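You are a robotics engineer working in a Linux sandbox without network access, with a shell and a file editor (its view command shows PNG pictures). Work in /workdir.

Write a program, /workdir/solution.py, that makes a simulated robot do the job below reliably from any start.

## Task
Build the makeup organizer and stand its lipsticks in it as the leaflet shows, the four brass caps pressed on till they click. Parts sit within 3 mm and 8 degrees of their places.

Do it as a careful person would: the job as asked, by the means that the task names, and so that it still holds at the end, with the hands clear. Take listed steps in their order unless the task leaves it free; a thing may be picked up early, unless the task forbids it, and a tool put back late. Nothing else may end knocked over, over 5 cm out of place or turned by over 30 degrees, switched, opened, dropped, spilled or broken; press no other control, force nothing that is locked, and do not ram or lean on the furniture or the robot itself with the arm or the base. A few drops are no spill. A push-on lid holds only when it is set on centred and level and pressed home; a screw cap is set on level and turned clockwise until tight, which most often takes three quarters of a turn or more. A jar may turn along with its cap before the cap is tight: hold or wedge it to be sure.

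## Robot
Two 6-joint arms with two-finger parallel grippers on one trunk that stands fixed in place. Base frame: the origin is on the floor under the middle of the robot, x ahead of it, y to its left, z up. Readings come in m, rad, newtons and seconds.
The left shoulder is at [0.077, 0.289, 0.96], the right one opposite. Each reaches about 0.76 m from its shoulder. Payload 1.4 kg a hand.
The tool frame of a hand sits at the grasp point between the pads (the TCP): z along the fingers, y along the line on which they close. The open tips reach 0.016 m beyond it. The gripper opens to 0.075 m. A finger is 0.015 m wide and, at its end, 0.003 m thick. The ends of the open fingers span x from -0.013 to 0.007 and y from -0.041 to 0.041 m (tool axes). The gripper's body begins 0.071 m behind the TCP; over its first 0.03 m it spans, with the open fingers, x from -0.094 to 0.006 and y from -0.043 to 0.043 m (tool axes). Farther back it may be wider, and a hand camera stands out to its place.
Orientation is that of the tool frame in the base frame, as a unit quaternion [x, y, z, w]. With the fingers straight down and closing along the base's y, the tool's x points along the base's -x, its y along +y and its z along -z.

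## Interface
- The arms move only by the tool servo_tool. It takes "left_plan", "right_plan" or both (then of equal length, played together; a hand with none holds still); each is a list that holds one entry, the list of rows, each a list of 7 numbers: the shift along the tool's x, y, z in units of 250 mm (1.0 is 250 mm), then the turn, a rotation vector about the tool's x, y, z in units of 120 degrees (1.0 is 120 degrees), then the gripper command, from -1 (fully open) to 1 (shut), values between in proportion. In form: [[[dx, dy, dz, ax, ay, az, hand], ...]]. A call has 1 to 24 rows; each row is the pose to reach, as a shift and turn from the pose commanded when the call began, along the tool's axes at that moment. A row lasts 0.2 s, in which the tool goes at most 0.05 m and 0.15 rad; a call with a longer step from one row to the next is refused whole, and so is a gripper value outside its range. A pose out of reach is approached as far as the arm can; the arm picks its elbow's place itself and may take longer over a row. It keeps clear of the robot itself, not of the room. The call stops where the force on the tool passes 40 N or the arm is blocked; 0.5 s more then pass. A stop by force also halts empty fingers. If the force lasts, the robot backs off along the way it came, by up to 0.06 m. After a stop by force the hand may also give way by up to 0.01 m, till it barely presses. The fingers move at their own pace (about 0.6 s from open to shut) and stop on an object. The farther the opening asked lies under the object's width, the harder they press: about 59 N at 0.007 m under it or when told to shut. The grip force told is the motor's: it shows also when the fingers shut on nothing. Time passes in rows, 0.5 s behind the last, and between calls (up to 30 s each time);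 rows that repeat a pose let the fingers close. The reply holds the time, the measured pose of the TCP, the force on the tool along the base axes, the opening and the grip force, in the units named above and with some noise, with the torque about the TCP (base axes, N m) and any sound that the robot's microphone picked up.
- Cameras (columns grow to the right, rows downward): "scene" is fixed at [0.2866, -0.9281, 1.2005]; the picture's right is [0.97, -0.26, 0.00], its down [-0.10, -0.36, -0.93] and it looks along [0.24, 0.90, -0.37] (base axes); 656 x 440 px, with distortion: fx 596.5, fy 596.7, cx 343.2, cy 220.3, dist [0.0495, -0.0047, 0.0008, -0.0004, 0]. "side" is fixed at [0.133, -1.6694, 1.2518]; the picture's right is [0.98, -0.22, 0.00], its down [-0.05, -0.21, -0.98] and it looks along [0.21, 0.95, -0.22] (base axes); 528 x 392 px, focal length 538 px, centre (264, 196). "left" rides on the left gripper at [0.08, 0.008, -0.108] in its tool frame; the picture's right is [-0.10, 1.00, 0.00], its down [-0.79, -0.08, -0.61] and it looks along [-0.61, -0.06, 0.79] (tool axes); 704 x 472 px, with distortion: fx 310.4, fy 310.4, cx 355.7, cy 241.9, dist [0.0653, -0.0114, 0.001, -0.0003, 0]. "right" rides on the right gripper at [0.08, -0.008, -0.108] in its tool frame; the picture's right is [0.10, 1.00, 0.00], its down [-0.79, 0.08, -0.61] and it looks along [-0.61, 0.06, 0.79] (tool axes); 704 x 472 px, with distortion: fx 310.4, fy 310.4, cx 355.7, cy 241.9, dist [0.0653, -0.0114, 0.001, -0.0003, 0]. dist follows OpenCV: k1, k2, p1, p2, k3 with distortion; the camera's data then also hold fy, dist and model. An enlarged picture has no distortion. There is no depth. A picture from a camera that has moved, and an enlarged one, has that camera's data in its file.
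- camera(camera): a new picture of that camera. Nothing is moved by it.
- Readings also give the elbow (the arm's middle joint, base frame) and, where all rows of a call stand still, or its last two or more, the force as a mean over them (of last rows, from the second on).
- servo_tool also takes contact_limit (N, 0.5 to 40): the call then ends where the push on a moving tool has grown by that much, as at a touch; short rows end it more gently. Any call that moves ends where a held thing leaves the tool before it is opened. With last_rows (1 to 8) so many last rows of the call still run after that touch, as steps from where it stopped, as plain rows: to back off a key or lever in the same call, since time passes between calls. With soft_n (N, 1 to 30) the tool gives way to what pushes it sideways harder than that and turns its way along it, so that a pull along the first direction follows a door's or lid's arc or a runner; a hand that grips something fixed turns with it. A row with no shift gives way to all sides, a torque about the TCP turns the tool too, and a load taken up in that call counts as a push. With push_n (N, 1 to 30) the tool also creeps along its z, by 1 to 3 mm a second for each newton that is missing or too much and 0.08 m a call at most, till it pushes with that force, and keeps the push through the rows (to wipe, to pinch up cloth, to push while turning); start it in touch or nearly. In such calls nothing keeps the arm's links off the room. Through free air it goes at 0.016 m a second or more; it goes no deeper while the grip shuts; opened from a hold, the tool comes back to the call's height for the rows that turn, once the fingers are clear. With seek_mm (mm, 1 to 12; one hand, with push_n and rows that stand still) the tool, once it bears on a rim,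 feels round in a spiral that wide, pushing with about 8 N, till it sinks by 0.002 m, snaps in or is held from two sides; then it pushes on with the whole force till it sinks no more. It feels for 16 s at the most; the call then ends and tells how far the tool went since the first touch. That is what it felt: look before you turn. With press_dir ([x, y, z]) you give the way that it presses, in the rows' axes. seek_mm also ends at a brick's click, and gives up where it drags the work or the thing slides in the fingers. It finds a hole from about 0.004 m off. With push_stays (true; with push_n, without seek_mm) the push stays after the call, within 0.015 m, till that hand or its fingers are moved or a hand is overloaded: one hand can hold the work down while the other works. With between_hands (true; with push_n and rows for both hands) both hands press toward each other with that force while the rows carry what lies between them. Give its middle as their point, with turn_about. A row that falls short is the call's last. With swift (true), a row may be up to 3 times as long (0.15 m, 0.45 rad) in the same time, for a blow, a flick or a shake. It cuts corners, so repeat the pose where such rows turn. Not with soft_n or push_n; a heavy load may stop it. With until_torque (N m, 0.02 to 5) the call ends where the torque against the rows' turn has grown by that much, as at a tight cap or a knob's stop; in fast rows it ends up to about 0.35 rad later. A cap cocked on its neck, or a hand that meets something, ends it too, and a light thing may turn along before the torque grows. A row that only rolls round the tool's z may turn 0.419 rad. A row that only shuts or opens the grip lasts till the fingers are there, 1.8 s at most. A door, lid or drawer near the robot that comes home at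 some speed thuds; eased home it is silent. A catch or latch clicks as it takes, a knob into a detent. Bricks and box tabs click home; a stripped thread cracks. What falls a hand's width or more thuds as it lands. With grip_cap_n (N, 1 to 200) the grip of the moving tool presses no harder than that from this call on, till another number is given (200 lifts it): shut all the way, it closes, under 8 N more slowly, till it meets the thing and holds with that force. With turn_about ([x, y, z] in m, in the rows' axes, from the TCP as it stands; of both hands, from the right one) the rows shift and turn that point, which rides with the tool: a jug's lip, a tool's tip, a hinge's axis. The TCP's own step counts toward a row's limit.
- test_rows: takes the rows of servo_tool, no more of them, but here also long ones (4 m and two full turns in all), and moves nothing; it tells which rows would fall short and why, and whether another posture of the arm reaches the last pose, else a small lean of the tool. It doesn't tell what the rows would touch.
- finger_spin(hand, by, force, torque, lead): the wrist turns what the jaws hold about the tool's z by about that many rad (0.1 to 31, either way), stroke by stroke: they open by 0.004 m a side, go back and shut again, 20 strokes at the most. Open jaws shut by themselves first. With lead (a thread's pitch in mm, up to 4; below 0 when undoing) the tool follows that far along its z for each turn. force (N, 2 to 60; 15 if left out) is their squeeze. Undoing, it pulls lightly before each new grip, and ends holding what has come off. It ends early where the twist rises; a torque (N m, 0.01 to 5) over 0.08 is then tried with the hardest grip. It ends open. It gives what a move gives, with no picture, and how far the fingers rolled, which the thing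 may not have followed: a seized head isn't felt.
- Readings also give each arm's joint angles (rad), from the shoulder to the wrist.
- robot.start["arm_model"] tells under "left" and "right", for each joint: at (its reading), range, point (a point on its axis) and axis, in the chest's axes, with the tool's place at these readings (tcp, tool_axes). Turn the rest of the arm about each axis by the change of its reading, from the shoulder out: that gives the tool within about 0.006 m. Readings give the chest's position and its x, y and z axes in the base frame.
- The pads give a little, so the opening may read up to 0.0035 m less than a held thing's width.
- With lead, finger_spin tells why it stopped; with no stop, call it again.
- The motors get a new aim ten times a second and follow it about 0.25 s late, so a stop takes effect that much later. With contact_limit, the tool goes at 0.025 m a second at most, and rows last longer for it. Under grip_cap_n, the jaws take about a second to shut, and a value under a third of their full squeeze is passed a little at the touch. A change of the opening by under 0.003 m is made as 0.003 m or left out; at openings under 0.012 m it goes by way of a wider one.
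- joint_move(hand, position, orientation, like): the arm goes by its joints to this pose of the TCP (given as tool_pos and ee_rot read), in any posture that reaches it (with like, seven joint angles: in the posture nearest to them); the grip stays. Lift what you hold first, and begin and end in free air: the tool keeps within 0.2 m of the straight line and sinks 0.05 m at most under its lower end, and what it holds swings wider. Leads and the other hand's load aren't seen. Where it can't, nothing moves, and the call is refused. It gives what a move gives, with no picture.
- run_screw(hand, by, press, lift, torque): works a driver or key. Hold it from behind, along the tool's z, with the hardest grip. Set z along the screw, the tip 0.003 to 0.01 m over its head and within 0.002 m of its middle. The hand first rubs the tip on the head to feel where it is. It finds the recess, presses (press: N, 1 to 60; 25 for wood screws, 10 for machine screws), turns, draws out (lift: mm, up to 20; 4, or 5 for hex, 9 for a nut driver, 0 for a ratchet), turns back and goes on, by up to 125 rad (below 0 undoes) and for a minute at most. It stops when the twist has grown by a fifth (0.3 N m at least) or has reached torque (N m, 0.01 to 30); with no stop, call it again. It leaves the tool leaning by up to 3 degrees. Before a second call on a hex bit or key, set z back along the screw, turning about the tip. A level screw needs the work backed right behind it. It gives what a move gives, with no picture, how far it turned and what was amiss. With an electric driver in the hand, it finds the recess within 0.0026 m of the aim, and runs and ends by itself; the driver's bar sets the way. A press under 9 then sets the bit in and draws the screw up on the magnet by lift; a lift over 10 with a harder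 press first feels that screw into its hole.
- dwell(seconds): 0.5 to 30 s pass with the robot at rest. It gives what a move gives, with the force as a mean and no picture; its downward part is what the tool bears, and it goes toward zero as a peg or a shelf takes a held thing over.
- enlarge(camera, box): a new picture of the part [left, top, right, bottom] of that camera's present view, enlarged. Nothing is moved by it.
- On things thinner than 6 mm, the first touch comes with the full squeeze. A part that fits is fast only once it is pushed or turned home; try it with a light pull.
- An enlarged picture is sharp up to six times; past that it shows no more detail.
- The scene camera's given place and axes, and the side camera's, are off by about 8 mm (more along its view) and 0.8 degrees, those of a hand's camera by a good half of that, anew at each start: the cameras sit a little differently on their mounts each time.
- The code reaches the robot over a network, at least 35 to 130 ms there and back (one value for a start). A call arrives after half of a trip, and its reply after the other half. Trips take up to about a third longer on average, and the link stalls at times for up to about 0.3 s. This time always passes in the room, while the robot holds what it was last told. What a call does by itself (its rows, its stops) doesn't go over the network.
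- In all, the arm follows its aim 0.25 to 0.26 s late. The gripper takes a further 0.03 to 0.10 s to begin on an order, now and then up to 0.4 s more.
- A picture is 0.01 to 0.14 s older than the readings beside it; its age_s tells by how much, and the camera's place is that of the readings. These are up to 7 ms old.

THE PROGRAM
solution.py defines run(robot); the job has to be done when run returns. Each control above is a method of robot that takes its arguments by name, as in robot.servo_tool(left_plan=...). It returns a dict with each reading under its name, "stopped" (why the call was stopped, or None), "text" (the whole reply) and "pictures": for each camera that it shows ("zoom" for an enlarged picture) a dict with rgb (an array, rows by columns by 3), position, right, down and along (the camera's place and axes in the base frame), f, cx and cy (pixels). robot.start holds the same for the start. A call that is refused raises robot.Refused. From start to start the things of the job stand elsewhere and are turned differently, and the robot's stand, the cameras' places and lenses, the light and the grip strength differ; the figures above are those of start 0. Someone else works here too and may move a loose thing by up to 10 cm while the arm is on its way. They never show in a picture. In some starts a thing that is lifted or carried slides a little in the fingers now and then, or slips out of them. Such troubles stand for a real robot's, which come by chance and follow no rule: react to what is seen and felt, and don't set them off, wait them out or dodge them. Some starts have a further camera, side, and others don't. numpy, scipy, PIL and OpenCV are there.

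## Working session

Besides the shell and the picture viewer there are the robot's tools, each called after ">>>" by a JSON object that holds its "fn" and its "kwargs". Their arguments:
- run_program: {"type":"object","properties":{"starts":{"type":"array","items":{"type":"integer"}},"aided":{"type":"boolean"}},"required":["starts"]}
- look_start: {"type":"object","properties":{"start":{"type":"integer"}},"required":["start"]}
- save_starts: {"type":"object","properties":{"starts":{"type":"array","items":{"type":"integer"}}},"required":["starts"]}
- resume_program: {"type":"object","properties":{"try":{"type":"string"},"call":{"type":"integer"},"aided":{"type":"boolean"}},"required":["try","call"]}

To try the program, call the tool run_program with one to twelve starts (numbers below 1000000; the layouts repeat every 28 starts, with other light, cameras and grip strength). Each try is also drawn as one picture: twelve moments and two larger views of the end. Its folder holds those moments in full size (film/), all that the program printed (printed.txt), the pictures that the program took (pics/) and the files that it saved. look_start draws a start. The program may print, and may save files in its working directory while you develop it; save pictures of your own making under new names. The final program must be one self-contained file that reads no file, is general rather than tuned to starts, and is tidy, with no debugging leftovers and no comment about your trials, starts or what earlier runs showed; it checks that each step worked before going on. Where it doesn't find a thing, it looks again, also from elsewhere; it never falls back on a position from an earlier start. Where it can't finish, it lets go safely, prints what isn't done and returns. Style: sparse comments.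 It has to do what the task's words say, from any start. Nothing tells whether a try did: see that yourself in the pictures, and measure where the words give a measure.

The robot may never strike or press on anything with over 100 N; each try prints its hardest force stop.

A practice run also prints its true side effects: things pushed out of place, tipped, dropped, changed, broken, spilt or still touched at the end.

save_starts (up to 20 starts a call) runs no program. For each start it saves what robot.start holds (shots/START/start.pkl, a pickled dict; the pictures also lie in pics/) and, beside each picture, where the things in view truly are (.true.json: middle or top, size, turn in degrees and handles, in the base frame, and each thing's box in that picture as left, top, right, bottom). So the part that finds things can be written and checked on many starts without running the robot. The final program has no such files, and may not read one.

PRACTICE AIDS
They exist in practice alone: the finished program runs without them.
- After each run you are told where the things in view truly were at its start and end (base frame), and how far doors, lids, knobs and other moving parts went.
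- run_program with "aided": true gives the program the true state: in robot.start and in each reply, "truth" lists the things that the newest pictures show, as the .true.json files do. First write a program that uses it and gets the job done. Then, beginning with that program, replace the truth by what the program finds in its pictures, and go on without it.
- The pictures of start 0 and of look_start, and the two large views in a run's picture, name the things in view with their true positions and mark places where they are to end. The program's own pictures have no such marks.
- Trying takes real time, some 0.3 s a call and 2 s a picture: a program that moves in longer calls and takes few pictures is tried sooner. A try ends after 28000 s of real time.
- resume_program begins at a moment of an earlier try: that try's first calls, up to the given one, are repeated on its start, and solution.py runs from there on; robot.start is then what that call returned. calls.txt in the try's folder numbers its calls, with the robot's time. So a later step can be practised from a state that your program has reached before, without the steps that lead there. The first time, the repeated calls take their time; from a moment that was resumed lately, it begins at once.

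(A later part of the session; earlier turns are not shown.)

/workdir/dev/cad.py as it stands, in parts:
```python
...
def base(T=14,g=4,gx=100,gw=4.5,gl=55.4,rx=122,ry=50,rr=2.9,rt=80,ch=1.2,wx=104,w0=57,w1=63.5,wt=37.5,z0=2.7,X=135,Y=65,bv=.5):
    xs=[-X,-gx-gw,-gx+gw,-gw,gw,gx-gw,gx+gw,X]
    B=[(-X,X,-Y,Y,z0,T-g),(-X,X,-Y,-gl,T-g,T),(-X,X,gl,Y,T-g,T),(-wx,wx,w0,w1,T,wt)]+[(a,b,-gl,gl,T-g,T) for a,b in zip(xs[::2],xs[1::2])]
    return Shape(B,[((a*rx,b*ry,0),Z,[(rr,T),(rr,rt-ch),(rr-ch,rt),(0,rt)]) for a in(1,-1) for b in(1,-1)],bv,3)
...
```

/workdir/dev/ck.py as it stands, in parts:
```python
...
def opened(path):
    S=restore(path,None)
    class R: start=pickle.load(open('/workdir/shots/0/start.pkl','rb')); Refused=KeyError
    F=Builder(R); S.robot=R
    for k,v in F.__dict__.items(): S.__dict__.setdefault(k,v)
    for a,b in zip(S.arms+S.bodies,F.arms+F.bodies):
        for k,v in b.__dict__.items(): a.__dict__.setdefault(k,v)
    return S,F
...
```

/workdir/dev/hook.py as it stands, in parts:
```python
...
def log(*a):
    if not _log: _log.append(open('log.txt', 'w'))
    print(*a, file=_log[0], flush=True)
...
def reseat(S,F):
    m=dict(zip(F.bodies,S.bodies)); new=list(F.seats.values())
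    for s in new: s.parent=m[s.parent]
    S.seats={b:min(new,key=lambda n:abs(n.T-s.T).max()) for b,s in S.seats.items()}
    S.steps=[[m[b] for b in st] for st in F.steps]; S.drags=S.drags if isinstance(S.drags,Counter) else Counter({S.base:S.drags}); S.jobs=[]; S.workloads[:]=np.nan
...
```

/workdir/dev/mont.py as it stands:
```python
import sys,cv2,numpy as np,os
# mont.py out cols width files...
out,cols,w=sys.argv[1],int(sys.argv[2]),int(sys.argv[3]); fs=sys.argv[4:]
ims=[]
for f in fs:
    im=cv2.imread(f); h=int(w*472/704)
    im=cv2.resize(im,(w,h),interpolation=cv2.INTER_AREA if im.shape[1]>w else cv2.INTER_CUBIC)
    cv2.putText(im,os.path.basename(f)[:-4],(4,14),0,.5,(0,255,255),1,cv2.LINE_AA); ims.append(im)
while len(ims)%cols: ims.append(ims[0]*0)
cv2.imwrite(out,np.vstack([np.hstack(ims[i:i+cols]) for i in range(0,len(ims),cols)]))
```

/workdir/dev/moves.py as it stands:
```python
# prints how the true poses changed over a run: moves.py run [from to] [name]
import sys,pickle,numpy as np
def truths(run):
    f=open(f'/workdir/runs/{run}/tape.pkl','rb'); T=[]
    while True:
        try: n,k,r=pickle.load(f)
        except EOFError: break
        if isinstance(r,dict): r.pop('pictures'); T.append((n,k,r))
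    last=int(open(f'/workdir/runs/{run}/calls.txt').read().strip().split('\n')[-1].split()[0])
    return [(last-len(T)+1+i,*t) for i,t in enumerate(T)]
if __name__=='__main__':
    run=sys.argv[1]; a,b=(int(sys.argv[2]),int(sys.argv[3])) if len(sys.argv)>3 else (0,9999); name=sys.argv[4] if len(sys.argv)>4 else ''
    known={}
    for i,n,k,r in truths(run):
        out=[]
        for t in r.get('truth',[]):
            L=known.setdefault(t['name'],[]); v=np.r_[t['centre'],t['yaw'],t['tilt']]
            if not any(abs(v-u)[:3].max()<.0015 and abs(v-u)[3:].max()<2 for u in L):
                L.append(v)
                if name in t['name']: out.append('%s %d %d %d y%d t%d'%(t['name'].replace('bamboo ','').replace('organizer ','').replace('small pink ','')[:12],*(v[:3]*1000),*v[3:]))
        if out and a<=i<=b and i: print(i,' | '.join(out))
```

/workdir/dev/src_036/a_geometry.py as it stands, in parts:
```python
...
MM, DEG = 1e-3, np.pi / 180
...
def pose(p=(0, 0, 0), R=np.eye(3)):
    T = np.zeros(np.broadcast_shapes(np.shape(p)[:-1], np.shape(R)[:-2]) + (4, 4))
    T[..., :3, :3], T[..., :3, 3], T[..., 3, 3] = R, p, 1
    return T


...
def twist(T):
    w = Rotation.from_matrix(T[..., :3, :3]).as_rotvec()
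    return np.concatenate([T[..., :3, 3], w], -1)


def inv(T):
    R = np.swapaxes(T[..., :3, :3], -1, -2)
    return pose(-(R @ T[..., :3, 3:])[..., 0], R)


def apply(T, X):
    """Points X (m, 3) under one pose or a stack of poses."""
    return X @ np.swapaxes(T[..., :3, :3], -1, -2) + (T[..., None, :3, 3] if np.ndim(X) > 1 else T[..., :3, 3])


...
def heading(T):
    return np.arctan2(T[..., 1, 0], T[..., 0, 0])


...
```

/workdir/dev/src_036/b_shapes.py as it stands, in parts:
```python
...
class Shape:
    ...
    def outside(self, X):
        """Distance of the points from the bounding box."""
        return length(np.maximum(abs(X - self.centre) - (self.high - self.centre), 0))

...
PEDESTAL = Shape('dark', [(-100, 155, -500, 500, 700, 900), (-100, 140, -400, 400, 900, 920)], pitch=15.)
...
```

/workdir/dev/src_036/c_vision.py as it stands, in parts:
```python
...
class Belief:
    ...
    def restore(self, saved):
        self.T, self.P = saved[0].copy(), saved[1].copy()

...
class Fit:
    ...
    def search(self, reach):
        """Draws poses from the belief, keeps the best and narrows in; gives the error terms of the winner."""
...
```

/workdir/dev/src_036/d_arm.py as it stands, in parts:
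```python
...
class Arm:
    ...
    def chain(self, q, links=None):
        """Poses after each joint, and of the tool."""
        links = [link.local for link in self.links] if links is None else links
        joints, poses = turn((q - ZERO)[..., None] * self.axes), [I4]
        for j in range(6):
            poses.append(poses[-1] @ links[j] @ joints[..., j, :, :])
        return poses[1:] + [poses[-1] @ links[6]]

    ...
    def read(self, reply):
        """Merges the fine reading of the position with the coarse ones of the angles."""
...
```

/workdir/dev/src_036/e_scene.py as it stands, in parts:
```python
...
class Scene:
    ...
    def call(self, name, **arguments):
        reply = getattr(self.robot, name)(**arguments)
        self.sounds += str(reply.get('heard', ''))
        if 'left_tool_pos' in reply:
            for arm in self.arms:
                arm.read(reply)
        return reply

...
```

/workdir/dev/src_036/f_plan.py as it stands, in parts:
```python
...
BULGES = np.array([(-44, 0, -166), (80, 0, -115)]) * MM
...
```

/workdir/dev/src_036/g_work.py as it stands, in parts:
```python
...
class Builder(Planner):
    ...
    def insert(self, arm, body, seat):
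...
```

```bash
cd /workdir; sed -n 466,482p runs/036_start188/log.txt | cut -c1-200; cat > /tmp/t.py <<'E'
exec(open('dev/ck.py').read())
sys.path.insert(0,'dev')
from moves import truths
import re
S,F=opened('runs/036_start188/ck668.pkl'); reseat(S,F)
print('base',S.base.pose()[:3,3],heading(S.base.pose())/DEG)
for run in ['036_start188','036_start203','036_start182','036_start176']:
  rows=[]
  for i,n,k,r in truths(run):
    for a in S.arms:
        if a.name+'_plan' in k and 'text' in r:
            T=pose(r[a.name+'_tool_pos'],Rotation.from_quat(r[a.name+'_ee_rot']).as_matrix()); q=np.array(r[a.name+'_joint angles'])[[0,1,3,4,5,6]]
            P=a.chain(q,a.nominal); pts=np.array([apply(T,BULGES[0]),P[3][:3,3],apply(P[3],np.array([.055,0,-.074])),apply(T,np.array([-.094,0,-.09]))])
            d=PEDESTAL.outside(pts)
            m=re.search(r'short by [\d.]+',r['text'])
            if m: print(i,a.name,np.round(T[:3,3],3),np.round(pts[0],3),np.round(pts[3],3),np.round(d,3),m[0])
            else: rows.append((d[0],i,a.name,np.round(pts[0],3),np.round(d,3)))
  for x in sorted(rows,key=lambda x:x[0])[:4]: print('ok',run,x[1:])
E
python /tmp/t.py
```

```text
placed red lipstick [ 1.81 -2.66 -0.11 -0.04 -0.13 -0.  ]
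CHECKPOINT 291  cpu 169 rss 293
site: stay 81.6 best 32.6 ideal 31.9 left wall [0.48 0.02] -90 []
  look left base 0.92/402 deck 0.61/68 mirror r 0.56/65 wall 0.71/107 long div 0.79/77 mirror 0.72/127
  picture 293
  look left base 0.87/460 mirror r 0.51/36 wall 0.66/100 long div 0.79/66 mirror 0.77/103
  picture 295
took wall miss 1.1 gap 7.0 50.9
dragged base [-3.34 11.5   3.16  1.48 -0.75  2.77]
  look left base 0.64/465 deck 0.64/455 mirror r 0.62/78 wall 0.60/110 long div 0.84/73 mirror 0.61/84 cap 0.85/43
  picture 307
  look scene base 0.21/244 deck 0.57/264 drawer 0.45/47 wall rac 0.17/154 mirror r 0.21/72 wall 0.05/50 wall 0.20/53 wall 0.26/33 short di 0.09/25 short di 0.14/28 long div 0.14/54 mirror 0.14/72 cup 
  picture 308
now at [0.5  0.02 0.74] -84.64476046127864
CHECKPOINT 308  cpu 177 rss 293
site: stay 29.3 best 29.3 ideal 29.3
plan wall right row 6 tilt 28 skew 0 0 cost 0.2 0.2 0.5 seat []
base [0.5  0.02 0.74] -83.81885347294362
671 right [0.29 0.04 0.84] [ 0.23 -0.01  1.  ] [0.3  0.04 0.97] [0.1  0.14 0.14 0.16] short by 0.005
674 left [0.3  0.02 0.84] [ 0.23 -0.02  1.  ] [0.31 0.02 0.97] [0.11 0.17 0.13 0.16] short by 0.007
678 right [0.3  0.04 0.86] [ 0.22 -0.01  1.  ] [0.29 0.04 0.99] [0.1  0.14 0.15 0.16] short by 0.022
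681 left [0.3  0.01 0.86] [ 0.22 -0.03  1.  ] [0.3  0.01 0.99] [0.1  0.17 0.12 0.16] short by 0.02
683 left [0.3  0.01 0.86] [ 0.22 -0.03  1.  ] [0.3  0.01 0.99] [0.1  0.17 0.12 0.16] short by 0.016
687 right [0.3  0.04 0.87] [ 0.21 -0.01  1.01] [0.29 0.04 1.  ] [0.1  0.14 0.15 0.15] short by 0.013
733 left [ 0.3  -0.07  0.85] [ 0.23 -0.12  1.  ] [ 0.31 -0.07  0.98] [0.11 0.17 0.12 0.16] short by 0.006
735 left [ 0.3  -0.07  0.85] [ 0.23 -0.12  1.  ] [ 0.3  -0.07  0.98] [0.11 0.17 0.12 0.16] short by 0.015
737 left [ 0.3  -0.08  0.83] [ 0.23 -0.09  0.98] [ 0.32 -0.08  0.95] [0.1  0.16 0.13 0.17] short by 0.002
741 right [ 0.3  -0.04  0.84] [ 0.24 -0.01  0.99] [ 0.31 -0.05  0.97] [0.11 0.17 0.14 0.17] short by 0.009
743 right [ 0.3  -0.05  0.83] [ 0.23 -0.03  0.99] [ 0.32 -0.05  0.96] [0.1  0.16 0.13 0.17] short by 0.004
747 left [ 0.3  -0.08  0.85] [ 0.22 -0.09  1.  ] [ 0.31 -0.08  0.98] [0.1  0.16 0.13 0.16] short by 0.011
ok 036_start188 (746, 'left', array([ 0.22, -0.09,  1.01]), array([0.11, 0.17, 0.14, 0.17]))
ok 036_start188 (649, 'left', array([ 0.26, -0.02,  0.97]), array([0.12, 0.16, 0.14, 0.11]))
ok 036_start188 (652, 'left', array([ 0.26, -0.02,  0.97]), array([0.12, 0.16, 0.15, 0.11]))
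ok 036_start188 (653, 'left', array([ 0.26, -0.02,  0.97]), array([0.12, 0.16, 0.15, 0.11]))
ok 036_start203 (310, 'left', array([ 0.27, -0.2 ,  0.92]), array([0.11, 0.11, 0.13, 0.17]))
ok 036_start203 (313, 'left', array([ 0.27, -0.2 ,  0.92]), array([0.11, 0.11, 0.13, 0.18]))
ok 036_start203 (312, 'left', array([ 0.27, -0.2 ,  0.92]), array([0.11, 0.11, 0.14, 0.18]))
ok 036_start203 (315, 'left', array([ 0.27, -0.2 ,  0.92]), array([0.11, 0.11, 0.13, 0.18]))
ok 036_start182 (432, 'left', array([ 0.25, -0.01,  0.93]), array([0.09, 0.12, 0.12, 0.06]))
ok 036_start182 (431, 'left', array([ 0.25, -0.02,  0.93]), array([0.09, 0.12, 0.12, 0.06]))
ok 036_start182 (427, 'left', array([ 0.25, -0.01,  0.94]), array([0.09, 0.13, 0.12, 0.06]))
ok 036_start182 (430, 'left', array([ 0.25, -0.01,  0.92]), array([0.09, 0.12, 0.12, 0.06]))
ok 036_start176 (203, 'right', array([ 0.32, -0.48,  0.93]), array([0.16, 0.18, 0.21, 0.17]))
ok 036_start176 (207, 'right', array([ 0.32, -0.48,  0.93]), array([0.17, 0.18, 0.21, 0.17]))
ok 036_start176 (206, 'right', array([ 0.32, -0.48,  0.93]), array([0.17, 0.18, 0.21, 0.17]))
ok 036_start176 (205, 'right', array([ 0.32, -0.48,  0.93]), array([0.17, 0.18, 0.21, 0.17]))
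```

```bash
cd /workdir; cat > /tmp/t.py <<'E'
exec(open('dev/ck.py').read())
sys.path.insert(0,'dev')
from moves import truths
for i,n,k,r in truths('036_start188'):
    if 299<=i<=309: print(i,n,r.get('time_s'),r.get('left_tool_pos'),r.get('left_force'),[(t['name'][:14],np.round(t['centre'][:2],3).tolist()) for t in r.get('truth',[]) if any(w in t['name'] for w in ('base','mirror','deck','cup'))])
for ck in (292,309,668):
    S,F=opened(f'runs/036_start188/ck{ck}.pkl')
    print(ck,[(b.name[:8],np.round(b.pose()[:2,3],3).tolist()) for b in (S.base,S.mirror,S.deck,S.cup)])
    for a in S.arms: print('  ',a.name,[np.round(twist(inv(n)@l.local)/np.repeat([MM,DEG],3),0).tolist() for n,l in zip(a.nominal,a.links)][:3])
    print('  ',S.fixed[0].pose()[:3,3])
E
python /tmp/t.py; python dev/mont.py /tmp/m.png 3 640 runs/036_start188/o295.jpg runs/036_start188/o307.jpg runs/036_start188/o308.jpg
```

```text
299 servo_tool 573.8 [0.6436, 0.0549, 0.7978] [-8.4, 4.4, 1.2] [('organizer base', [0.628, -0.042]), ('organizer deck', [0.645, 0.324]), ('framed mirror ', [0.788, -0.268]), ('green brush cu', [0.419, -0.286])]
300 servo_tool 575.0 [0.6431, 0.0542, 0.7959] [1.4, -0.5, 1.8] [('organizer base', [0.628, -0.042]), ('organizer deck', [0.645, 0.324]), ('framed mirror ', [0.788, -0.268]), ('green brush cu', [0.419, -0.286])]
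301 servo_tool 575.9 [0.6432, 0.0546, 0.7956] [-4.2, 2.4, 0.8] [('organizer base', [0.628, -0.042]), ('organizer deck', [0.645, 0.324]), ('framed mirror ', [0.788, -0.268]), ('green brush cu', [0.419, -0.286])]
302 servo_tool 581.3 [0.511, 0.0752, 0.7964] [9.0, -3.2, 0.0] [('organizer base', [0.516, -0.024]), ('organizer deck', [0.645, 0.324]), ('framed mirror ', [0.788, -0.268]), ('green brush cu', [0.419, -0.286])]
303 servo_tool 586.1 [0.435, 0.0844, 0.7975] [6.8, -1.9, -1.3] [('organizer base', [0.443, -0.017]), ('organizer deck', [0.645, 0.324]), ('framed mirror ', [0.788, -0.268]), ('green brush cu', [0.419, -0.286])]
304 servo_tool 587.5 [0.4365, 0.0857, 0.7986] [-0.4, 0.8, -1.1] [('organizer base', [0.442, -0.017]), ('organizer deck', [0.645, 0.324]), ('framed mirror ', [0.788, -0.268]), ('green brush cu', [0.419, -0.286])]
305 servo_tool 588.5 [0.4362, 0.0858, 0.7984] [-0.5, 0.2, -1.4] [('organizer base', [0.442, -0.017]), ('organizer deck', [0.645, 0.324]), ('framed mirror ', [0.788, -0.268]), ('green brush cu', [0.419, -0.286])]
306 servo_tool 590.7 [0.4381, 0.0873, 0.8373] [0.7, 0.7, -2.7] [('organizer base', [0.442, -0.017]), ('organizer deck', [0.645, 0.324]), ('framed mirror ', [0.788, -0.268]), ('green brush cu', [0.419, -0.286])]
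307 camera None None None [('organizer base', [0.442, -0.017]), ('organizer deck', [0.645, 0.324]), ('framed mirror ', [0.788, -0.268]), ('green brush cu', [0.419, -0.286])]
308 camera None None None [('organizer base', [0.442, -0.017]), ('organizer deck', [0.645, 0.324]), ('framed mirror ', [0.788, -0.268]), ('green brush cu', [0.419, -0.286])]
309 servo_tool 605.6 [0.2588, 0.4616, 1.005] [-0.4, -0.7, -2.7] [('organizer base', [0.442, -0.017]), ('organizer deck', [0.645, 0.324]), ('framed mirror ', [0.788, -0.268]), ('green brush cu', [0.419, -0.286])]
292 [('base', [0.688, 0.011]), ('mirror', [0.865, -0.205]), ('deck', [0.678, 0.378]), ('cup', [0.498, -0.25])]
   left [[27.0, 12.0, -0.0, 0.0, -1.0, 5.0], [-2.0, 1.0, -0.0, 0.0, 1.0, 0.0], [-1.0, 2.0, 3.0, 0.0, -0.0, -0.0]]
   right [[76.0, 11.0, 18.0, 1.0, -2.0, 4.0], [6.0, -2.0, 4.0, -0.0, 3.0, 1.0], [-1.0, -5.0, 0.0, -1.0, 0.0, -0.0]]
   [ 0.34 -0.68  1.61]
309 [('base', [0.499, 0.022]), ('mirror', [0.865, -0.205]), ('deck', [0.679, 0.378]), ('cup', [0.498, -0.25])]
   left [[28.0, 12.0, 0.0, 0.0, -1.0, 5.0], [-2.0, 2.0, -0.0, 0.0, 1.0, 0.0], [-1.0, 2.0, 3.0, 0.0, -0.0, -0.0]]
   right [[77.0, 11.0, 18.0, 1.0, -2.0, 3.0], [6.0, -2.0, 4.0, -0.0, 3.0, 1.0], [-1.0, -5.0, 0.0, -1.0, 0.0, -0.0]]
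   [ 0.32 -0.68  1.58]
668 [('base', [0.503, 0.022]), ('mirror', [0.867, -0.205]), ('deck', [0.504, 0.021]), ('cup', [0.5, -0.249])]
   left [[30.0, 12.0, -1.0, 0.0, -1.0, 5.0], [0.0, 2.0, -0.0, -0.0, 2.0, 0.0], [-2.0, 2.0, 2.0, 0.0, -0.0, 0.0]]
   right [[77.0, 12.0, 14.0, 0.0, -2.0, 2.0], [7.0, -2.0, 2.0, -0.0, 2.0, 1.0], [0.0, -5.0, -0.0, -0.0, 1.0, 0.0]]
   [ 0.32 -0.68  1.58]
```

View /tmp/m.png

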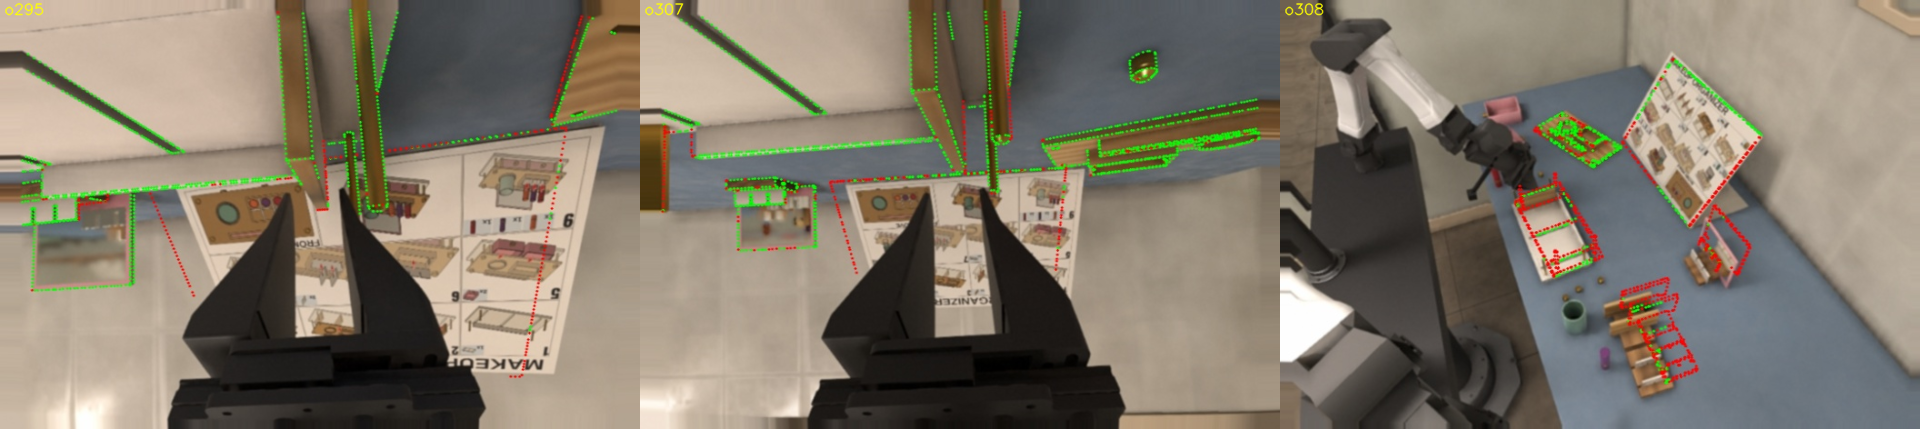

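```bash
cd /workdir; cat > /tmp/t.py <<'E'
exec(open('dev/ck.py').read())
def show(p):
    S=restore(p,None)
    return [np.round(twist(inv(a.nominal[0])@a.links[0].local)[[0,1,2,5]]/[MM,MM,MM,DEG]).astype(int).tolist() for a in S.arms],np.round(S.fixed[0].pose()[:3,3],3).tolist()
key=lambda p:int(re.findall(r'(\d+)\.pkl',p)[0])
import re
for p in sorted(glob.glob('runs/036_start188/ck*.pkl')+glob.glob('runs/036_start188/snap*.pkl'),key=key)[:14]: print(p.split('/')[-1],*show(p))
for run in sorted(glob.glob('runs/03[356]_start*')):
    print(run,*show(max(glob.glob(run+'/ck*.pkl'),key=key)))
E
python /tmp/t.py; grep -n "look scene\|look side" runs/036_start188/log.txt | head -5 | cut -c1-330;  sed -n '/^class Fit/,$p' dev/src/c_vision.py
```

```text
snap5.pkl [[24, 4, 2, 1], [0, 0, 0, 0]] [0.333, -0.697, 1.621]
snap13.pkl [[16, 17, 0, 5], [0, 0, 0, 0]] [0.333, -0.697, 1.621]
snap15.pkl [[14, 12, -1, 5], [10, 7, 3, 1]] [0.333, -0.697, 1.621]
snap17.pkl [[13, 18, -1, 4], [33, 3, 5, 5]] [0.333, -0.697, 1.621]
snap19.pkl [[15, 14, -1, 5], [57, 11, 5, 3]] [0.333, -0.697, 1.621]
snap24.pkl [[19, 16, -1, 5], [61, 9, 13, 4]] [0.343, -0.686, 1.608]
snap26.pkl [[20, 17, -1, 5], [62, 9, 12, 4]] [0.344, -0.686, 1.608]
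snap31.pkl [[25, 15, -3, 5], [66, 6, 12, 4]] [0.346, -0.686, 1.609]
snap36.pkl [[21, 14, -3, 5], [73, 11, 13, 4]] [0.346, -0.685, 1.61]
snap39.pkl [[20, 16, -4, 5], [73, 15, 13, 4]] [0.345, -0.682, 1.607]
snap41.pkl [[20, 16, -4, 5], [73, 15, 14, 4]] [0.345, -0.681, 1.607]
snap44.pkl [[15, 13, -3, 5], [73, 12, 8, 4]] [0.343, -0.683, 1.608]
ck50.pkl [[17, 13, -4, 5], [76, 12, 9, 4]] [0.344, -0.684, 1.609]
snap54.pkl [[18, 14, -6, 5], [77, 12, 9, 4]] [0.345, -0.684, 1.609]
runs/033_start150 [[-36, -11, -8, 2], [-3, -13, -1, 2]] [0.376, -1.071, 1.13]
runs/033_start151 [[-10, -11, -21, 0], [-11, -12, -3, 0]] [0.007, -0.383, 1.752]
runs/033_start153 [[-2, 21, 2, 0], [16, 23, -1, 0]] [0.794, 0.637, 1.616]
runs/033_start154 [[-13, 9, 0, 0], [6, 1, -1, 0]] [0.317, -0.743, 1.58]
runs/033_start155 [[-14, 13, -2, 0], [3, 14, -5, 1]] [0.243, -0.523, 1.702]
runs/033_start156 [[7, -2, 0, 0], [1, -4, -1, -1]] [0.274, -0.951, 1.082]
runs/033_start157 [[17, 13, -2, 1], [38, 9, -1, 0]] [0.711, -0.794, 1.432]
runs/033_start158 [[-4, -6, -1, 0], [19, -3, -2, 0]] [0.102, -0.413, 1.733]
runs/033_start159 [[-32, -16, -1, 0], [-15, -19, -2, 0]] [0.156, -0.532, 1.71]
runs/033_start160 [[-21, 0, -1, 2], [4, -5, 0, 1]] [0.315, 0.596, 1.695]
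runs/033_start161 [[20, 16, -1, 0], [7, 11, 0, 0]] [0.73, 0.427, 1.718]
runs/033_start163 [[9, 0, -2, 3], [44, -3, -2, 3]] [0.711, -0.767, 1.409]
runs/035_start164 [[2, 5, 0, -1], [9, 0, -1, -1]] [0.103, 0.558, 1.669]
runs/035_start165 [[14, 23, -1, -2], [-19, 17, 1, -4]] [0.714, -0.633, 1.675]
runs/035_start166 [[7, 1, -3, 1], [25, 2, -2, 0]] [0.595, -0.807, 1.414]
runs/035_start167 [[27, 0, -3, -1], [8, -1, -2, 0]] [0.258, -0.571, 1.701]
runs/035_start168 [[15, 2, 2, -1], [-5, 0, 2, -1]] [0.377, -0.965, 1.152]
runs/035_start169 [[30, -11, -4, 0], [7, -7, -1, 0]] [0.545, -0.886, 1.104]
runs/035_start170 [[-27, -13, 2, -1], [-32, -15, -1, -1]] [0.505, -0.846, 1.438]
runs/035_start171 [[5, 4, 3, 0], [3, -1, -1, 0]] [0.705, -0.671, 1.58]
runs/035_start172 [[23, -5, 4, 0], [25, -3, -4, 0]] [0.251, 0.563, 1.699]
runs/035_start173 [[-13, -9, 2, 0], [-22, -8, 0, 0]] [0.532, -0.713, 1.556]
runs/035_start174 [[16, 11, 0, 0], [24, 6, -2, -1]] [0.345, -0.936, 1.419]
runs/035_start175 [[29, 3, 0, 0], [12, 0, -4, 0]] [0.686, -0.805, 1.269]
runs/036_start176 [[-19, 13, 1, 0], [-11, 13, 0, 0]] [0.49, -1.134, 1.702]
runs/036_start177 [[2, -5, -8, 1], [10, -7, 4, 0]] [0.728, -0.775, 1.448]
runs/036_start178 [[-14, 2, -1, 1], [0, -1, -2, 0]] [0.292, -1.043, 1.168]
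runs/036_start180 [[-6, 2, 0, 0], [-35, -2, -4, -1]] [0.425, 0.802, 1.667]
runs/036_start182 [[-5, 1, 8, 0], [11, -8, -1, 0]] [0.388, -0.874, 1.431]
runs/036_start184 [[12, -14, -4, 0], [0, -16, 2, -1]] [0.348, -0.933, 1.218]
runs/036_start186 [[6, -14, -3, -1], [26, -12, -1, 0]] [0.438, -0.876, 1.437]
runs/036_start188 [[26, 14, -1, 3], [67, 13, 4, 3]] [0.318, -0.688, 1.58]
runs/036_start190 [[-28, -16, -1, 2], [-7, -17, -1, 1]] [0.756, -0.784, 1.441]
runs/036_start191 [[16, 6, -3, 0], [11, 0, -1, -1]] [0.192, 0.498, 1.715]
runs/036_start194 [[-10, -4, 12, 0], [12, -5, -3, 0]] [0.519, -0.8, 1.433]
runs/036_start203 [[53, 20, -1, 0], [39, 16, -1, 0]] [0.561, -0.825, 1.269]
120:  look scene base 0.20/273 deck 0.36/257 drawer 0.62/108 drawer 0.45/123 wall rac 0.19/159 mirror r 0.18/66 wall 0.04/47 wall 0.19/50 wall 0.21/50 short di 0.17/27 short di 0.06/31 long div 0.11/56 mirror 0.12/72 cup 0.11/59 red lips 0.05/37 purple l 0.08/30 orange l 0.11/39 cap 0.02/11 cap 0.19/15 cap 0.00/12 cap 0.52/14
123:  look side base 0.49/166 deck 0.50/159 drawer 0.25/44 drawer 0.69/79 wall rac 0.34/78 mirror r 0.63/40 wall 0.61/35 wall 0.49/34 wall 0.48/37 short di 0.39/24 short di 0.27/28 long div 0.84/52 mirror 0.49/43 cup 0.17/43 red lips 0.72/35 purple l 0.27/24 orange l 0.05/33 cap 0.09/17 cap 0.01/6 cap 0.05/14
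237:  look scene base 0.04/408 deck 0.12/86 wall 0.09/190 red lips 0.04/106 purple l 0.00/56
239:  look side base 0.41/395 deck 0.49/180 wall 0.45/51 wall 0.40/155 cup 0.04/133 red lips 0.46/106 purple l 0.10/84 orange l 0.04/136 cap 0.01/43 cap 0.00/15
247:  look scene base 0.02/405 deck 0.02/69 wall 0.03/197 red lips 0.04/95 purple l 0.00/68
class Fit:
    """Fits the edges of some bodies to a picture and updates the belief if they match."""

    def __init__(self, view, bodies, blockers):
        self.view, self.bodies, self.blockers, self.belief = view, bodies, blockers, view.camera.belief
        self.quality, self.evidence, self.count = 0., 0., 0

    def sample(self):
        view, rows = self.view, []
        eye, back = view.camera.pose()[:3, 3], inv(view.camera.pose())
        others, balls = self.blockers()
        for k, body in enumerate(self.bodies):
            T = body.pose()
            E = body.shape.outline(apply(inv(T), eye))
            C = apply(back @ T, E[:, :3])
            u = view.project(C)
            keep = (C[:, 2] > .02) & (view.at(view.valid, u) > 0) & (np.linalg.norm(np.cross(unit(C), E[:, 3:6] @ (back @ T)[:3, :3].T), axis=1) > .25)
            cell = np.round(u[keep] / 4) @ [1, 1e3] + E[keep, 9] * 1e6
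            E = E[keep][np.sort(np.unique(cell, return_index=True)[1])]
            E = E[thin(len(E), 700)]
            E = E[~body.shape.hides(apply(inv(T), eye), E[:, :3])]
            E = E[~hidden(eye, apply(T, E[:, :3]), [o for o in others if o[0] is not body], balls)]
            rows.append(np.c_[E, np.full(len(E), k)])
        E = np.vstack(rows)
        self.E, self.owner, self.colours = E, E[:, 11].astype(int), E[:, 10].astype(int)
        self.rim, self.count = E[:, 6:9].any(1), len(E)
        self.edge = np.unique(E[:, 9] + 1000 * E[:, 11], return_inverse=True)[1]

    def linearise(self):
        """Pixels and normals of the samples, and how the bodies' twists move the pixels."""
        view, E = self.view, self.E
        X, H = zip(*(body.relative(view.camera) for body in self.bodies))
        X = np.array(X)[self.owner]
        R = X[:, :3, :3]
        C = np.einsum('nij,nj->ni', R, E[:, :3]) + X[:, :3, 3]
        D = (R[:, :2] - C[:, :2, None] / C[:, 2:, None] * R[:, 2:]) * (view.f / C[:, 2:, None])
        normal = unit(np.einsum('nij,nj->ni', D, E[:, 3:6]))[:, ::-1] * [1, -1]
        normal[np.einsum('nij,nj,ni->n', D, E[:, 6:9], normal) < 0] *= -1
        full = np.zeros((len(E), 2, len(self.bodies), 6))
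        full[np.arange(len(E)), :, self.owner] = np.concatenate([D, np.cross(E[:, None, :3], D)], 2)
        self.u, self.normal, self.depth = view.project(C), normal, C[:, 2]
        return full.reshape(len(E), 2, -1), np.vstack(H)

    def search(self, reach):
        """Draws poses from the belief, keeps the best and narrows in; gives the error terms of the winner."""
        D, H = self.linearise()
        value, vector = np.linalg.eigh(H @ self.belief.P @ H.T)
        value, vector = value[value > 1e-11], vector[:, value > 1e-11]
        pick = thin(self.count, 160)
        D, u, n = D[pick] @ (vector * np.sqrt(value)), self.u[pick], self.normal[pick]
        _, pixels, axes = np.linalg.svd(np.einsum('nik,ni->nk', D, n) / np.sqrt(len(u)), full_matrices=False)
        if pixels[0] < 1.2:
            return np.zeros(len(H.T))
        axes, pixels = axes[:8] * np.minimum(1, reach / (pixels[:8, None] + 1e-9)), np.minimum(pixels[:8], reach)
        D = D @ axes.T
        signs = np.c_[n[:, 0] ** 2 - n[:, 1] ** 2, 2 * n[:, 0] * n[:, 1], n * self.rim[pick, None]].astype(np.float32)
        best, width = np.zeros((1, len(pixels))), np.full(len(pixels), 1.3)
        for blur in [b for b in (12, 6, 3) if b < pixels[0] / 2] + [1.5]:
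            Z = np.vstack([best, best[np.arange(900) % len(best)] + RANDOM.normal(size=(900, len(pixels))) * width])
            at = u + np.tensordot(Z, D, (1, 2))
            score = 0
            for colour in set(self.colours[pick]):
                own = self.colours[pick] == colour
                score = score + np.einsum('hnk,nk->h', self.view.at(self.view.response(NAMES[colour], blur), at[:, own]), signs[own])
            score = score * 2.5 * blur / len(u) - .004 * (Z ** 2).sum(1)
            best, width = Z[np.argsort(-score)[:10]], np.minimum(.7, .8 * blur / (pixels + 1e-9))
        return self.belief.P @ H.T @ (vector / np.sqrt(value)) @ (best[0] @ axes)

    def run(self, least=.45, reach=60):
        """True if the bodies were found, False if not, None if too little of them can show."""
        belief = self.belief
        start = belief.T
        self.sample()
        if self.count < 14:
            return None
        delta = self.search(reach)
        for k, sigma in enumerate((3, 2.5, 2, 1.5, 1.2, 1, 1)):
            belief.T = start @ step(delta.reshape(-1, 6))
            if k in (0, 3):
                self.sample()
                if self.count < 14:
                    belief.T = start
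                    return None
            D, H = self.linearise()
            scale = self.view.f * MM / self.depth
            offset, weight = self.view.match(self.u, self.normal, self.rim, self.colours, sigma * max(1, np.median(scale) / 5))
            # The samples of one edge share the error of the model.
            shared = np.bincount(self.edge, weight)[self.edge] / 2 * (.25 ** 2 + (.1 * scale) ** 2)
            J = np.einsum('nik,ni->nk', D, self.normal)
            JW = J.T * (weight / (shared + .5 ** 2))
            A, PH = JW @ J, belief.P @ H.T
            gain = PH @ np.linalg.inv(np.eye(len(A)) + A @ H @ PH)
            delta = gain @ (JW @ offset + A @ H @ delta)
        sums = [np.bincount(self.owner, x, len(self.bodies)) for x in (weight * (.3 + self.rim), .3 + self.rim)]
        self.quality, self.qualities, self.amounts = sums[0].sum() / sums[1].sum(), sums[0] / (sums[1] + 1e-9), sums[1]
        self.evidence = (weight - .35).sum()
        if self.quality < least:
            belief.T = start
            return False
        belief.T = start @ step(delta.reshape(-1, 6))
        belief.P = belief.P - gain @ A @ PH.T
        belief.P = (belief.P + belief.P.T) / 2
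        return True


def hidden(eye, X, others, balls):
    """Which points lie behind the other things (owner, shape, pose, margin) or the arms' balls."""
    rays, lengths = unit(X - eye), np.linalg.norm(X - eye, axis=1)

    def passes(centres, radii):
        along = rays @ (centres - eye).T
        return (((centres - eye) ** 2).sum(1) - along ** 2 < radii ** 2) & (along > 0) & (along - radii < lengths[:, None])

    hit = passes(balls[np.linalg.norm(balls - eye, axis=1) > BALL.radius], BALL.radius).any(1)
    near = passes(np.reshape([apply(T, s.centre) for _, s, T, _ in others], (-1, 3)), np.array([s.radius + m for _, s, _, m in others]))
    for (_, shape, T, margin), maybe in zip(others, near.T):
        maybe = maybe & ~hit
        if maybe.any():
            hit[maybe] = shape.hides(apply(inv(T), eye), apply(inv(T), X[maybe]), margin)
    return hit
```

```bash
cd /workdir; sed -n '/^class Belief/,/^class View/p' dev/src/*.py | head -90; python - <<'E'
import glob,re,numpy as np
for run in sorted(glob.glob('/workdir/runs/03[356]_start*')):
    out=[]
    for cam in ('scene','side'):
        L=[l for l in open(run+'/log.txt') if l.startswith('  look '+cam)]
        if not L: continue
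        q=[]
        for l in L:
            v=np.array(re.findall(r'(\d\.\d\d)/(\d+)',l),float)
            if len(v): q.append(v[:,0]@v[:,1]/max(v[:,1].sum(),1))
        out.append('%s first %.2f med %.2f'%(cam,q[0],np.median(q)))
    print(run[-12:],*out,end=' | ')
E
```

```text
class Belief:
    def __init__(self):
        self.T, self.P = np.zeros((0, 4, 4)), np.zeros((0, 0))

    def save(self):
        return self.T.copy(), self.P.copy()

    def restore(self, saved):
        self.T, self.P = saved[0].copy(), saved[1].copy()

    def observe(self, H, error, sigma):
        PH = self.P @ H.T
        gain = PH @ np.linalg.inv(H @ PH + np.diag(np.square(sigma)))
        self.T = self.T @ step((gain @ error).reshape(-1, 6))
        self.P -= gain @ PH.T
        self.P = (self.P + self.P.T) / 2


class Fit:
    """Fits the edges of some bodies to a picture and updates the belief if they match."""

    def __init__(self, view, bodies, blockers):
        self.view, self.bodies, self.blockers, self.belief = view, bodies, blockers, view.camera.belief
        self.quality, self.evidence, self.count = 0., 0., 0

    def sample(self):
        view, rows = self.view, []
        eye, back = view.camera.pose()[:3, 3], inv(view.camera.pose())
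        others, balls = self.blockers()
        for k, body in enumerate(self.bodies):
            T = body.pose()
            E = body.shape.outline(apply(inv(T), eye))
            C = apply(back @ T, E[:, :3])
            u = view.project(C)
            keep = (C[:, 2] > .02) & (view.at(view.valid, u) > 0) & (np.linalg.norm(np.cross(unit(C), E[:, 3:6] @ (back @ T)[:3, :3].T), axis=1) > .25)
            cell = np.round(u[keep] / 4) @ [1, 1e3] + E[keep, 9] * 1e6
            E = E[keep][np.sort(np.unique(cell, return_index=True)[1])]
            E = E[thin(len(E), 700)]
            E = E[~body.shape.hides(apply(inv(T), eye), E[:, :3])]
            E = E[~hidden(eye, apply(T, E[:, :3]), [o for o in others if o[0] is not body], balls)]
            rows.append(np.c_[E, np.full(len(E), k)])
        E = np.vstack(rows)
        self.E, self.owner, self.colours = E, E[:, 11].astype(int), E[:, 10].astype(int)
        self.rim, self.count = E[:, 6:9].any(1), len(E)
        self.edge = np.unique(E[:, 9] + 1000 * E[:, 11], return_inverse=True)[1]

    def linearise(self):
        """Pixels and normals of the samples, and how the bodies' twists move the pixels."""
        view, E = self.view, self.E
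        X, H = zip(*(body.relative(view.camera) for body in self.bodies))
        X = np.array(X)[self.owner]
        R = X[:, :3, :3]
        C = np.einsum('nij,nj->ni', R, E[:, :3]) + X[:, :3, 3]
        D = (R[:, :2] - C[:, :2, None] / C[:, 2:, None] * R[:, 2:]) * (view.f / C[:, 2:, None])
        normal = unit(np.einsum('nij,nj->ni', D, E[:, 3:6]))[:, ::-1] * [1, -1]
        normal[np.einsum('nij,nj,ni->n', D, E[:, 6:9], normal) < 0] *= -1
        full = np.zeros((len(E), 2, len(self.bodies), 6))
        full[np.arange(len(E)), :, self.owner] = np.concatenate([D, np.cross(E[:, None, :3], D)], 2)
        self.u, self.normal, self.depth = view.project(C), normal, C[:, 2]
        return full.reshape(len(E), 2, -1), np.vstack(H)

    def search(self, reach):
        """Draws poses from the belief, keeps the best and narrows in; gives the error terms of the winner."""
        D, H = self.linearise()
        value, vector = np.linalg.eigh(H @ self.belief.P @ H.T)
        value, vector = value[value > 1e-11], vector[:, value > 1e-11]
        pick = thin(self.count, 160)
        D, u, n = D[pick] @ (vector * np.sqrt(value)), self.u[pick], self.normal[pick]
        _, pixels, axes = np.linalg.svd(np.einsum('nik,ni->nk', D, n) / np.sqrt(len(u)), full_matrices=False)
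        if pixels[0] < 1.2:
            return np.zeros(len(H.T))
        axes, pixels = axes[:8] * np.minimum(1, reach / (pixels[:8, None] + 1e-9)), np.minimum(pixels[:8], reach)
        D = D @ axes.T
        signs = np.c_[n[:, 0] ** 2 - n[:, 1] ** 2, 2 * n[:, 0] * n[:, 1], n * self.rim[pick, None]].astype(np.float32)
        best, width = np.zeros((1, len(pixels))), np.full(len(pixels), 1.3)
        for blur in [b for b in (12, 6, 3) if b < pixels[0] / 2] + [1.5]:
            Z = np.vstack([best, best[np.arange(900) % len(best)] + RANDOM.normal(size=(900, len(pixels))) * width])
            at = u + np.tensordot(Z, D, (1, 2))
            score = 0
            for colour in set(self.colours[pick]):
                own = self.colours[pick] == colour
                score = score + np.einsum('hnk,nk->h', self.view.at(self.view.response(NAMES[colour], blur), at[:, own]), signs[own])
            score = score * 2.5 * blur / len(u) - .004 * (Z ** 2).sum(1)
            best, width = Z[np.argsort(-score)[:10]], np.minimum(.7, .8 * blur / (pixels + 1e-9))
        return self.belief.P @ H.T @ (vector / np.sqrt(value)) @ (best[0] @ axes)

    def run(self, least=.45, reach=60):
        """True if the bodies were found, False if not, None if too little of them can show."""
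        belief = self.belief
        start = belief.T
033_start150 scene first 0.74 med 0.69 side first 0.64 med 0.70 | 033_start151 scene first 0.74 med 0.75 side first 0.74 med 0.71 | 033_start153 scene first 0.61 med 0.65 side first 0.82 med 0.77 | 033_start154 scene first 0.71 med 0.73 side first 0.68 med 0.67 | 033_start155 scene first 0.74 med 0.75 side first 0.78 med 0.66 | 033_start156 scene first 0.74 med 0.65 side first 0.55 med 0.75 | 033_start157 scene first 0.76 med 0.74 side first 0.74 med 0.74 | 033_start158 scene first 0.67 med 0.68 side first 0.55 med 0.75 | 033_start159 scene first 0.75 med 0.75 side first 0.76 med 0.74 | 033_start160 scene first 0.69 med 0.73 side first 0.81 med 0.78 | 033_start161 scene first 0.65 med 0.65 side first 0.76 med 0.74 | 033_start163 scene first 0.70 med 0.73 side first 0.78 med 0.77 | 035_start164 scene first 0.74 med 0.72 side first 0.77 med 0.75 | 035_start165 scene first 0.66 med 0.78 side first 0.74 med 0.67 | 035_start166 scene first 0.74 med 0.74 side first 0.71 med 0.74 | 035_start167 scene first 0.69 med 0.74 side first 0.74 med 0.65 | 035_start168 scene first 0.78 med 0.70 side first 0.67 med 0.68 | 035_start169 scene first 0.72 med 0.68 side first 0.72 med 0.71 | 035_start170 scene first 0.32 med 0.74 side first 0.80 med 0.73 | 035_start171 scene first 0.66 med 0.74 side first 0.59 med 0.81 | 035_start172 scene first 0.72 med 0.72 side first 0.74 med 0.67 | 035_start173 scene first 0.71 med 0.75 side first 0.73 med 0.73 | 035_start174 scene first 0.71 med 0.72 side first 0.55 med 0.81 | 035_start175 scene first 0.75 med 0.73 side first 0.78 med 0.77 | 036_start176 scene first 0.72 med 0.74 side first 0.75 med 0.76 | 036_start177 scene first 0.74 med 0.71 side first 0.69 med 0.70 | 036_start178 scene first 0.73 med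 0.68 side first 0.62 med 0.65 | 036_start180 scene first 0.70 med 0.67 side first 0.79 med 0.77 | 036_start182 scene first 0.68 med 0.77 side first 0.62 med 0.70 | 036_start184 scene first 0.77 med 0.68 side first 0.76 med 0.68 | 036_start186 scene first 0.77 med 0.75 side first 0.67 med 0.67 | 036_start188 scene first 0.25 med 0.08 side first 0.46 med 0.29 | 036_start190 scene first 0.71 med 0.71 side first 0.61 med 0.75 | 036_start191 scene first 0.74 med 0.74 side first 0.73 med 0.66 | 036_start194 scene first 0.71 med 0.71 side first 0.67 med 0.69 | 036_start203 scene first 0.77 med 0.74 side first 0.64 med 0.64 | 
```

```bash
cd /workdir; sed -n '/^class Frame/,/^class Belief/p' dev/src/c_vision.py dev/src/a_geometry.py | head -75; grep -n "def step" -A6 dev/src/*.py;  grep -n "def adjoint" -A8 dev/src/*.py; cat dev/replay.py | head -40
```

```text
class Frame:
    """A pose relative to a parent frame, with six error terms in the filter."""

    def __init__(self, belief, parent=None, T=I4, sigma=0.):
        self.belief, self.parent, self.index, self.joint = belief, parent, len(belief.T), I4
        self.dims = slice(6 * self.index, 6 * self.index + 6)
        belief.T, belief.P = np.concatenate([belief.T, [T]]), np.pad(belief.P, (0, 6))
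        self.blur(sigma)

    @property
    def local(self):
        return self.belief.T[self.index]

    def pose(self):
        return (self.parent.pose() if self.parent else I4) @ self.local @ self.joint

    def jacobian(self):
        """How the error terms move this frame, as a twist in the world."""
        J = self.parent.jacobian() if self.parent else np.zeros((6, len(self.belief.P)))
        J[:, self.dims] = adjoint(self.pose() @ inv(self.joint))
        return J

    def relative(self, other):
        """Pose in another frame (None: the world) and its Jacobian, as a twist in this frame."""
        T = self.pose()
        J = self.jacobian() - (other.jacobian() if other else 0)
        return (inv(other.pose()) if other else I4) @ T, adjoint(inv(T)) @ J

    def blur(self, sigma, axes=I4):
        """Adds doubt: mm and degrees along the given axes of this frame."""
        A = adjoint(axes) * (np.broadcast_to(sigma, 6) * np.repeat([MM, DEG], 3))
        self.belief.P[self.dims, self.dims] += A @ A.T

    def put(self, parent, T, sigma, axes=I4):
        """Forgets the past: the frame is at T in the parent."""
        self.parent, self.belief.T[self.index] = parent, T
        self.belief.P[self.dims] = self.belief.P[:, self.dims] = 0
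        self.blur(sigma, axes)

    def shift(self, T):
        """Moves the frame by T in its own axes."""
        A, P = adjoint(inv(T)), self.belief.P
        P[self.dims] = A @ P[self.dims]
        P[:, self.dims] = P[:, self.dims] @ A.T
        self.belief.T[self.index] = self.local @ T

    def attach(self, parent):
        """Changes the parent and keeps what is known of the pose."""
        T, J = self.relative(parent)
        P = self.belief.P
        P[self.dims] = J @ P
        P[:, self.dims] = P @ J.T
        self.parent, self.belief.T[self.index] = parent, T

    def spread(self, other, axes=I4):
        """Standard deviations (mm, degrees) of the pose relative to another frame."""
        J = adjoint(inv(axes)) @ self.relative(other)[1]
        return np.sqrt(np.diag(J @ self.belief.P @ J.T)) / np.repeat([MM, DEG], 3)


class Belief:
dev/src/a_geometry.py:64:def step(d):
dev/src/a_geometry.py-65-    """The motion of a small twist: shift, then rotation vector."""
dev/src/a_geometry.py-66-    return pose(d[..., :3] + np.cross(d[..., 3:], d[..., :3]) / 2, turn(d[..., 3:])[..., :3, :3])
dev/src/a_geometry.py-67-
dev/src/a_geometry.py-68-
dev/src/a_geometry.py-69-def twist(T):
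dev/src/a_geometry.py-70-    w = Rotation.from_matrix(T[..., :3, :3]).as_rotvec()
dev/src/a_geometry.py:84:def adjoint(T):
dev/src/a_geometry.py-85-    A = np.zeros((6, 6))
dev/src/a_geometry.py-86-    A[:3, :3] = A[3:, 3:] = T[:3, :3]
dev/src/a_geometry.py-87-    A[:3, 3:] = skew(T[:3, 3]) @ T[:3, :3]
dev/src/a_geometry.py-88-    return A
dev/src/a_geometry.py-89-
dev/src/a_geometry.py-90-
dev/src/a_geometry.py-91-def heading(T):
dev/src/a_geometry.py-92-    return np.arctan2(T[..., 1, 0], T[..., 0, 0])
# replay(run, ck, upto): state after checkpoint ck, fed with the tape; the program's calls are matched loosely
import sys,pickle,os
os.makedirs('/tmp/rp',exist_ok=True); os.chdir('/tmp/rp')
import glob
src=''.join(open(f).read() for f in sorted(glob.glob('/workdir/dev/src/*.py')))+open('/workdir/dev/hook.py').read()
exec(compile(src,'all','exec'))
def log(*a):
    if VERB[0]: print(*[str(x)[:230] for x in a])
VERB=[True]
class Halt(Exception): pass
def read_tape(run):
    f=open(f'/workdir/runs/{run}/tape.pkl','rb')
    while True:
        try: yield pickle.load(f)
        except EOFError: return
def decode(r):
    r=dict(r); r['pictures']={c:{**p,'rgb':cv2.imdecode(p['rgb'],1)} for c,p in r['pictures'].items()}; return r
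class Player(Recorder):
    Refused=type('R',(Exception,),{})
    def __init__(s,run,n,upto):
        last=int(open(f'/workdir/runs/{run}/calls.txt').read().split('\n')[-1].split()[0] or 0) if False else int(open(f'/workdir/runs/{run}/calls.txt').read().strip().split('\n')[-1].split()[0])
        T=[t for t in read_tape(run) if not isinstance(t[2],str)]
        s.start=decode(T[0][2]); s.T=T[1:]; s.off=last-len(s.T); s.n,s.upto,s.last=n,upto,None
    def __getattr__(s,name):
        def call(**kw):
            pic=name in('camera','enlarge')
            while True:
                nm,k,r=s.T[s.n-s.off]
                if (nm in('camera','enlarge'))==pic: break
                if not pic: return s.last
                s.n+=1; s.last=r
                for a in s.S.arms: a.read(r)
            s.n+=1
            if pic and k['camera']!=kw['camera']: print('MISMATCH',s.n,k,kw); s.n-=1; raise Halt()
            if not pic: s.last=r
            return decode(r)
        return call
def replay(run,ck,upto,ckrun=None):
    R=Player(run,ck-1,upto); S,F=load(f'{ckrun or run}/ck{ck}.pkl',R); R.S=S; S.move=None
    sh=Scene.shoot
```

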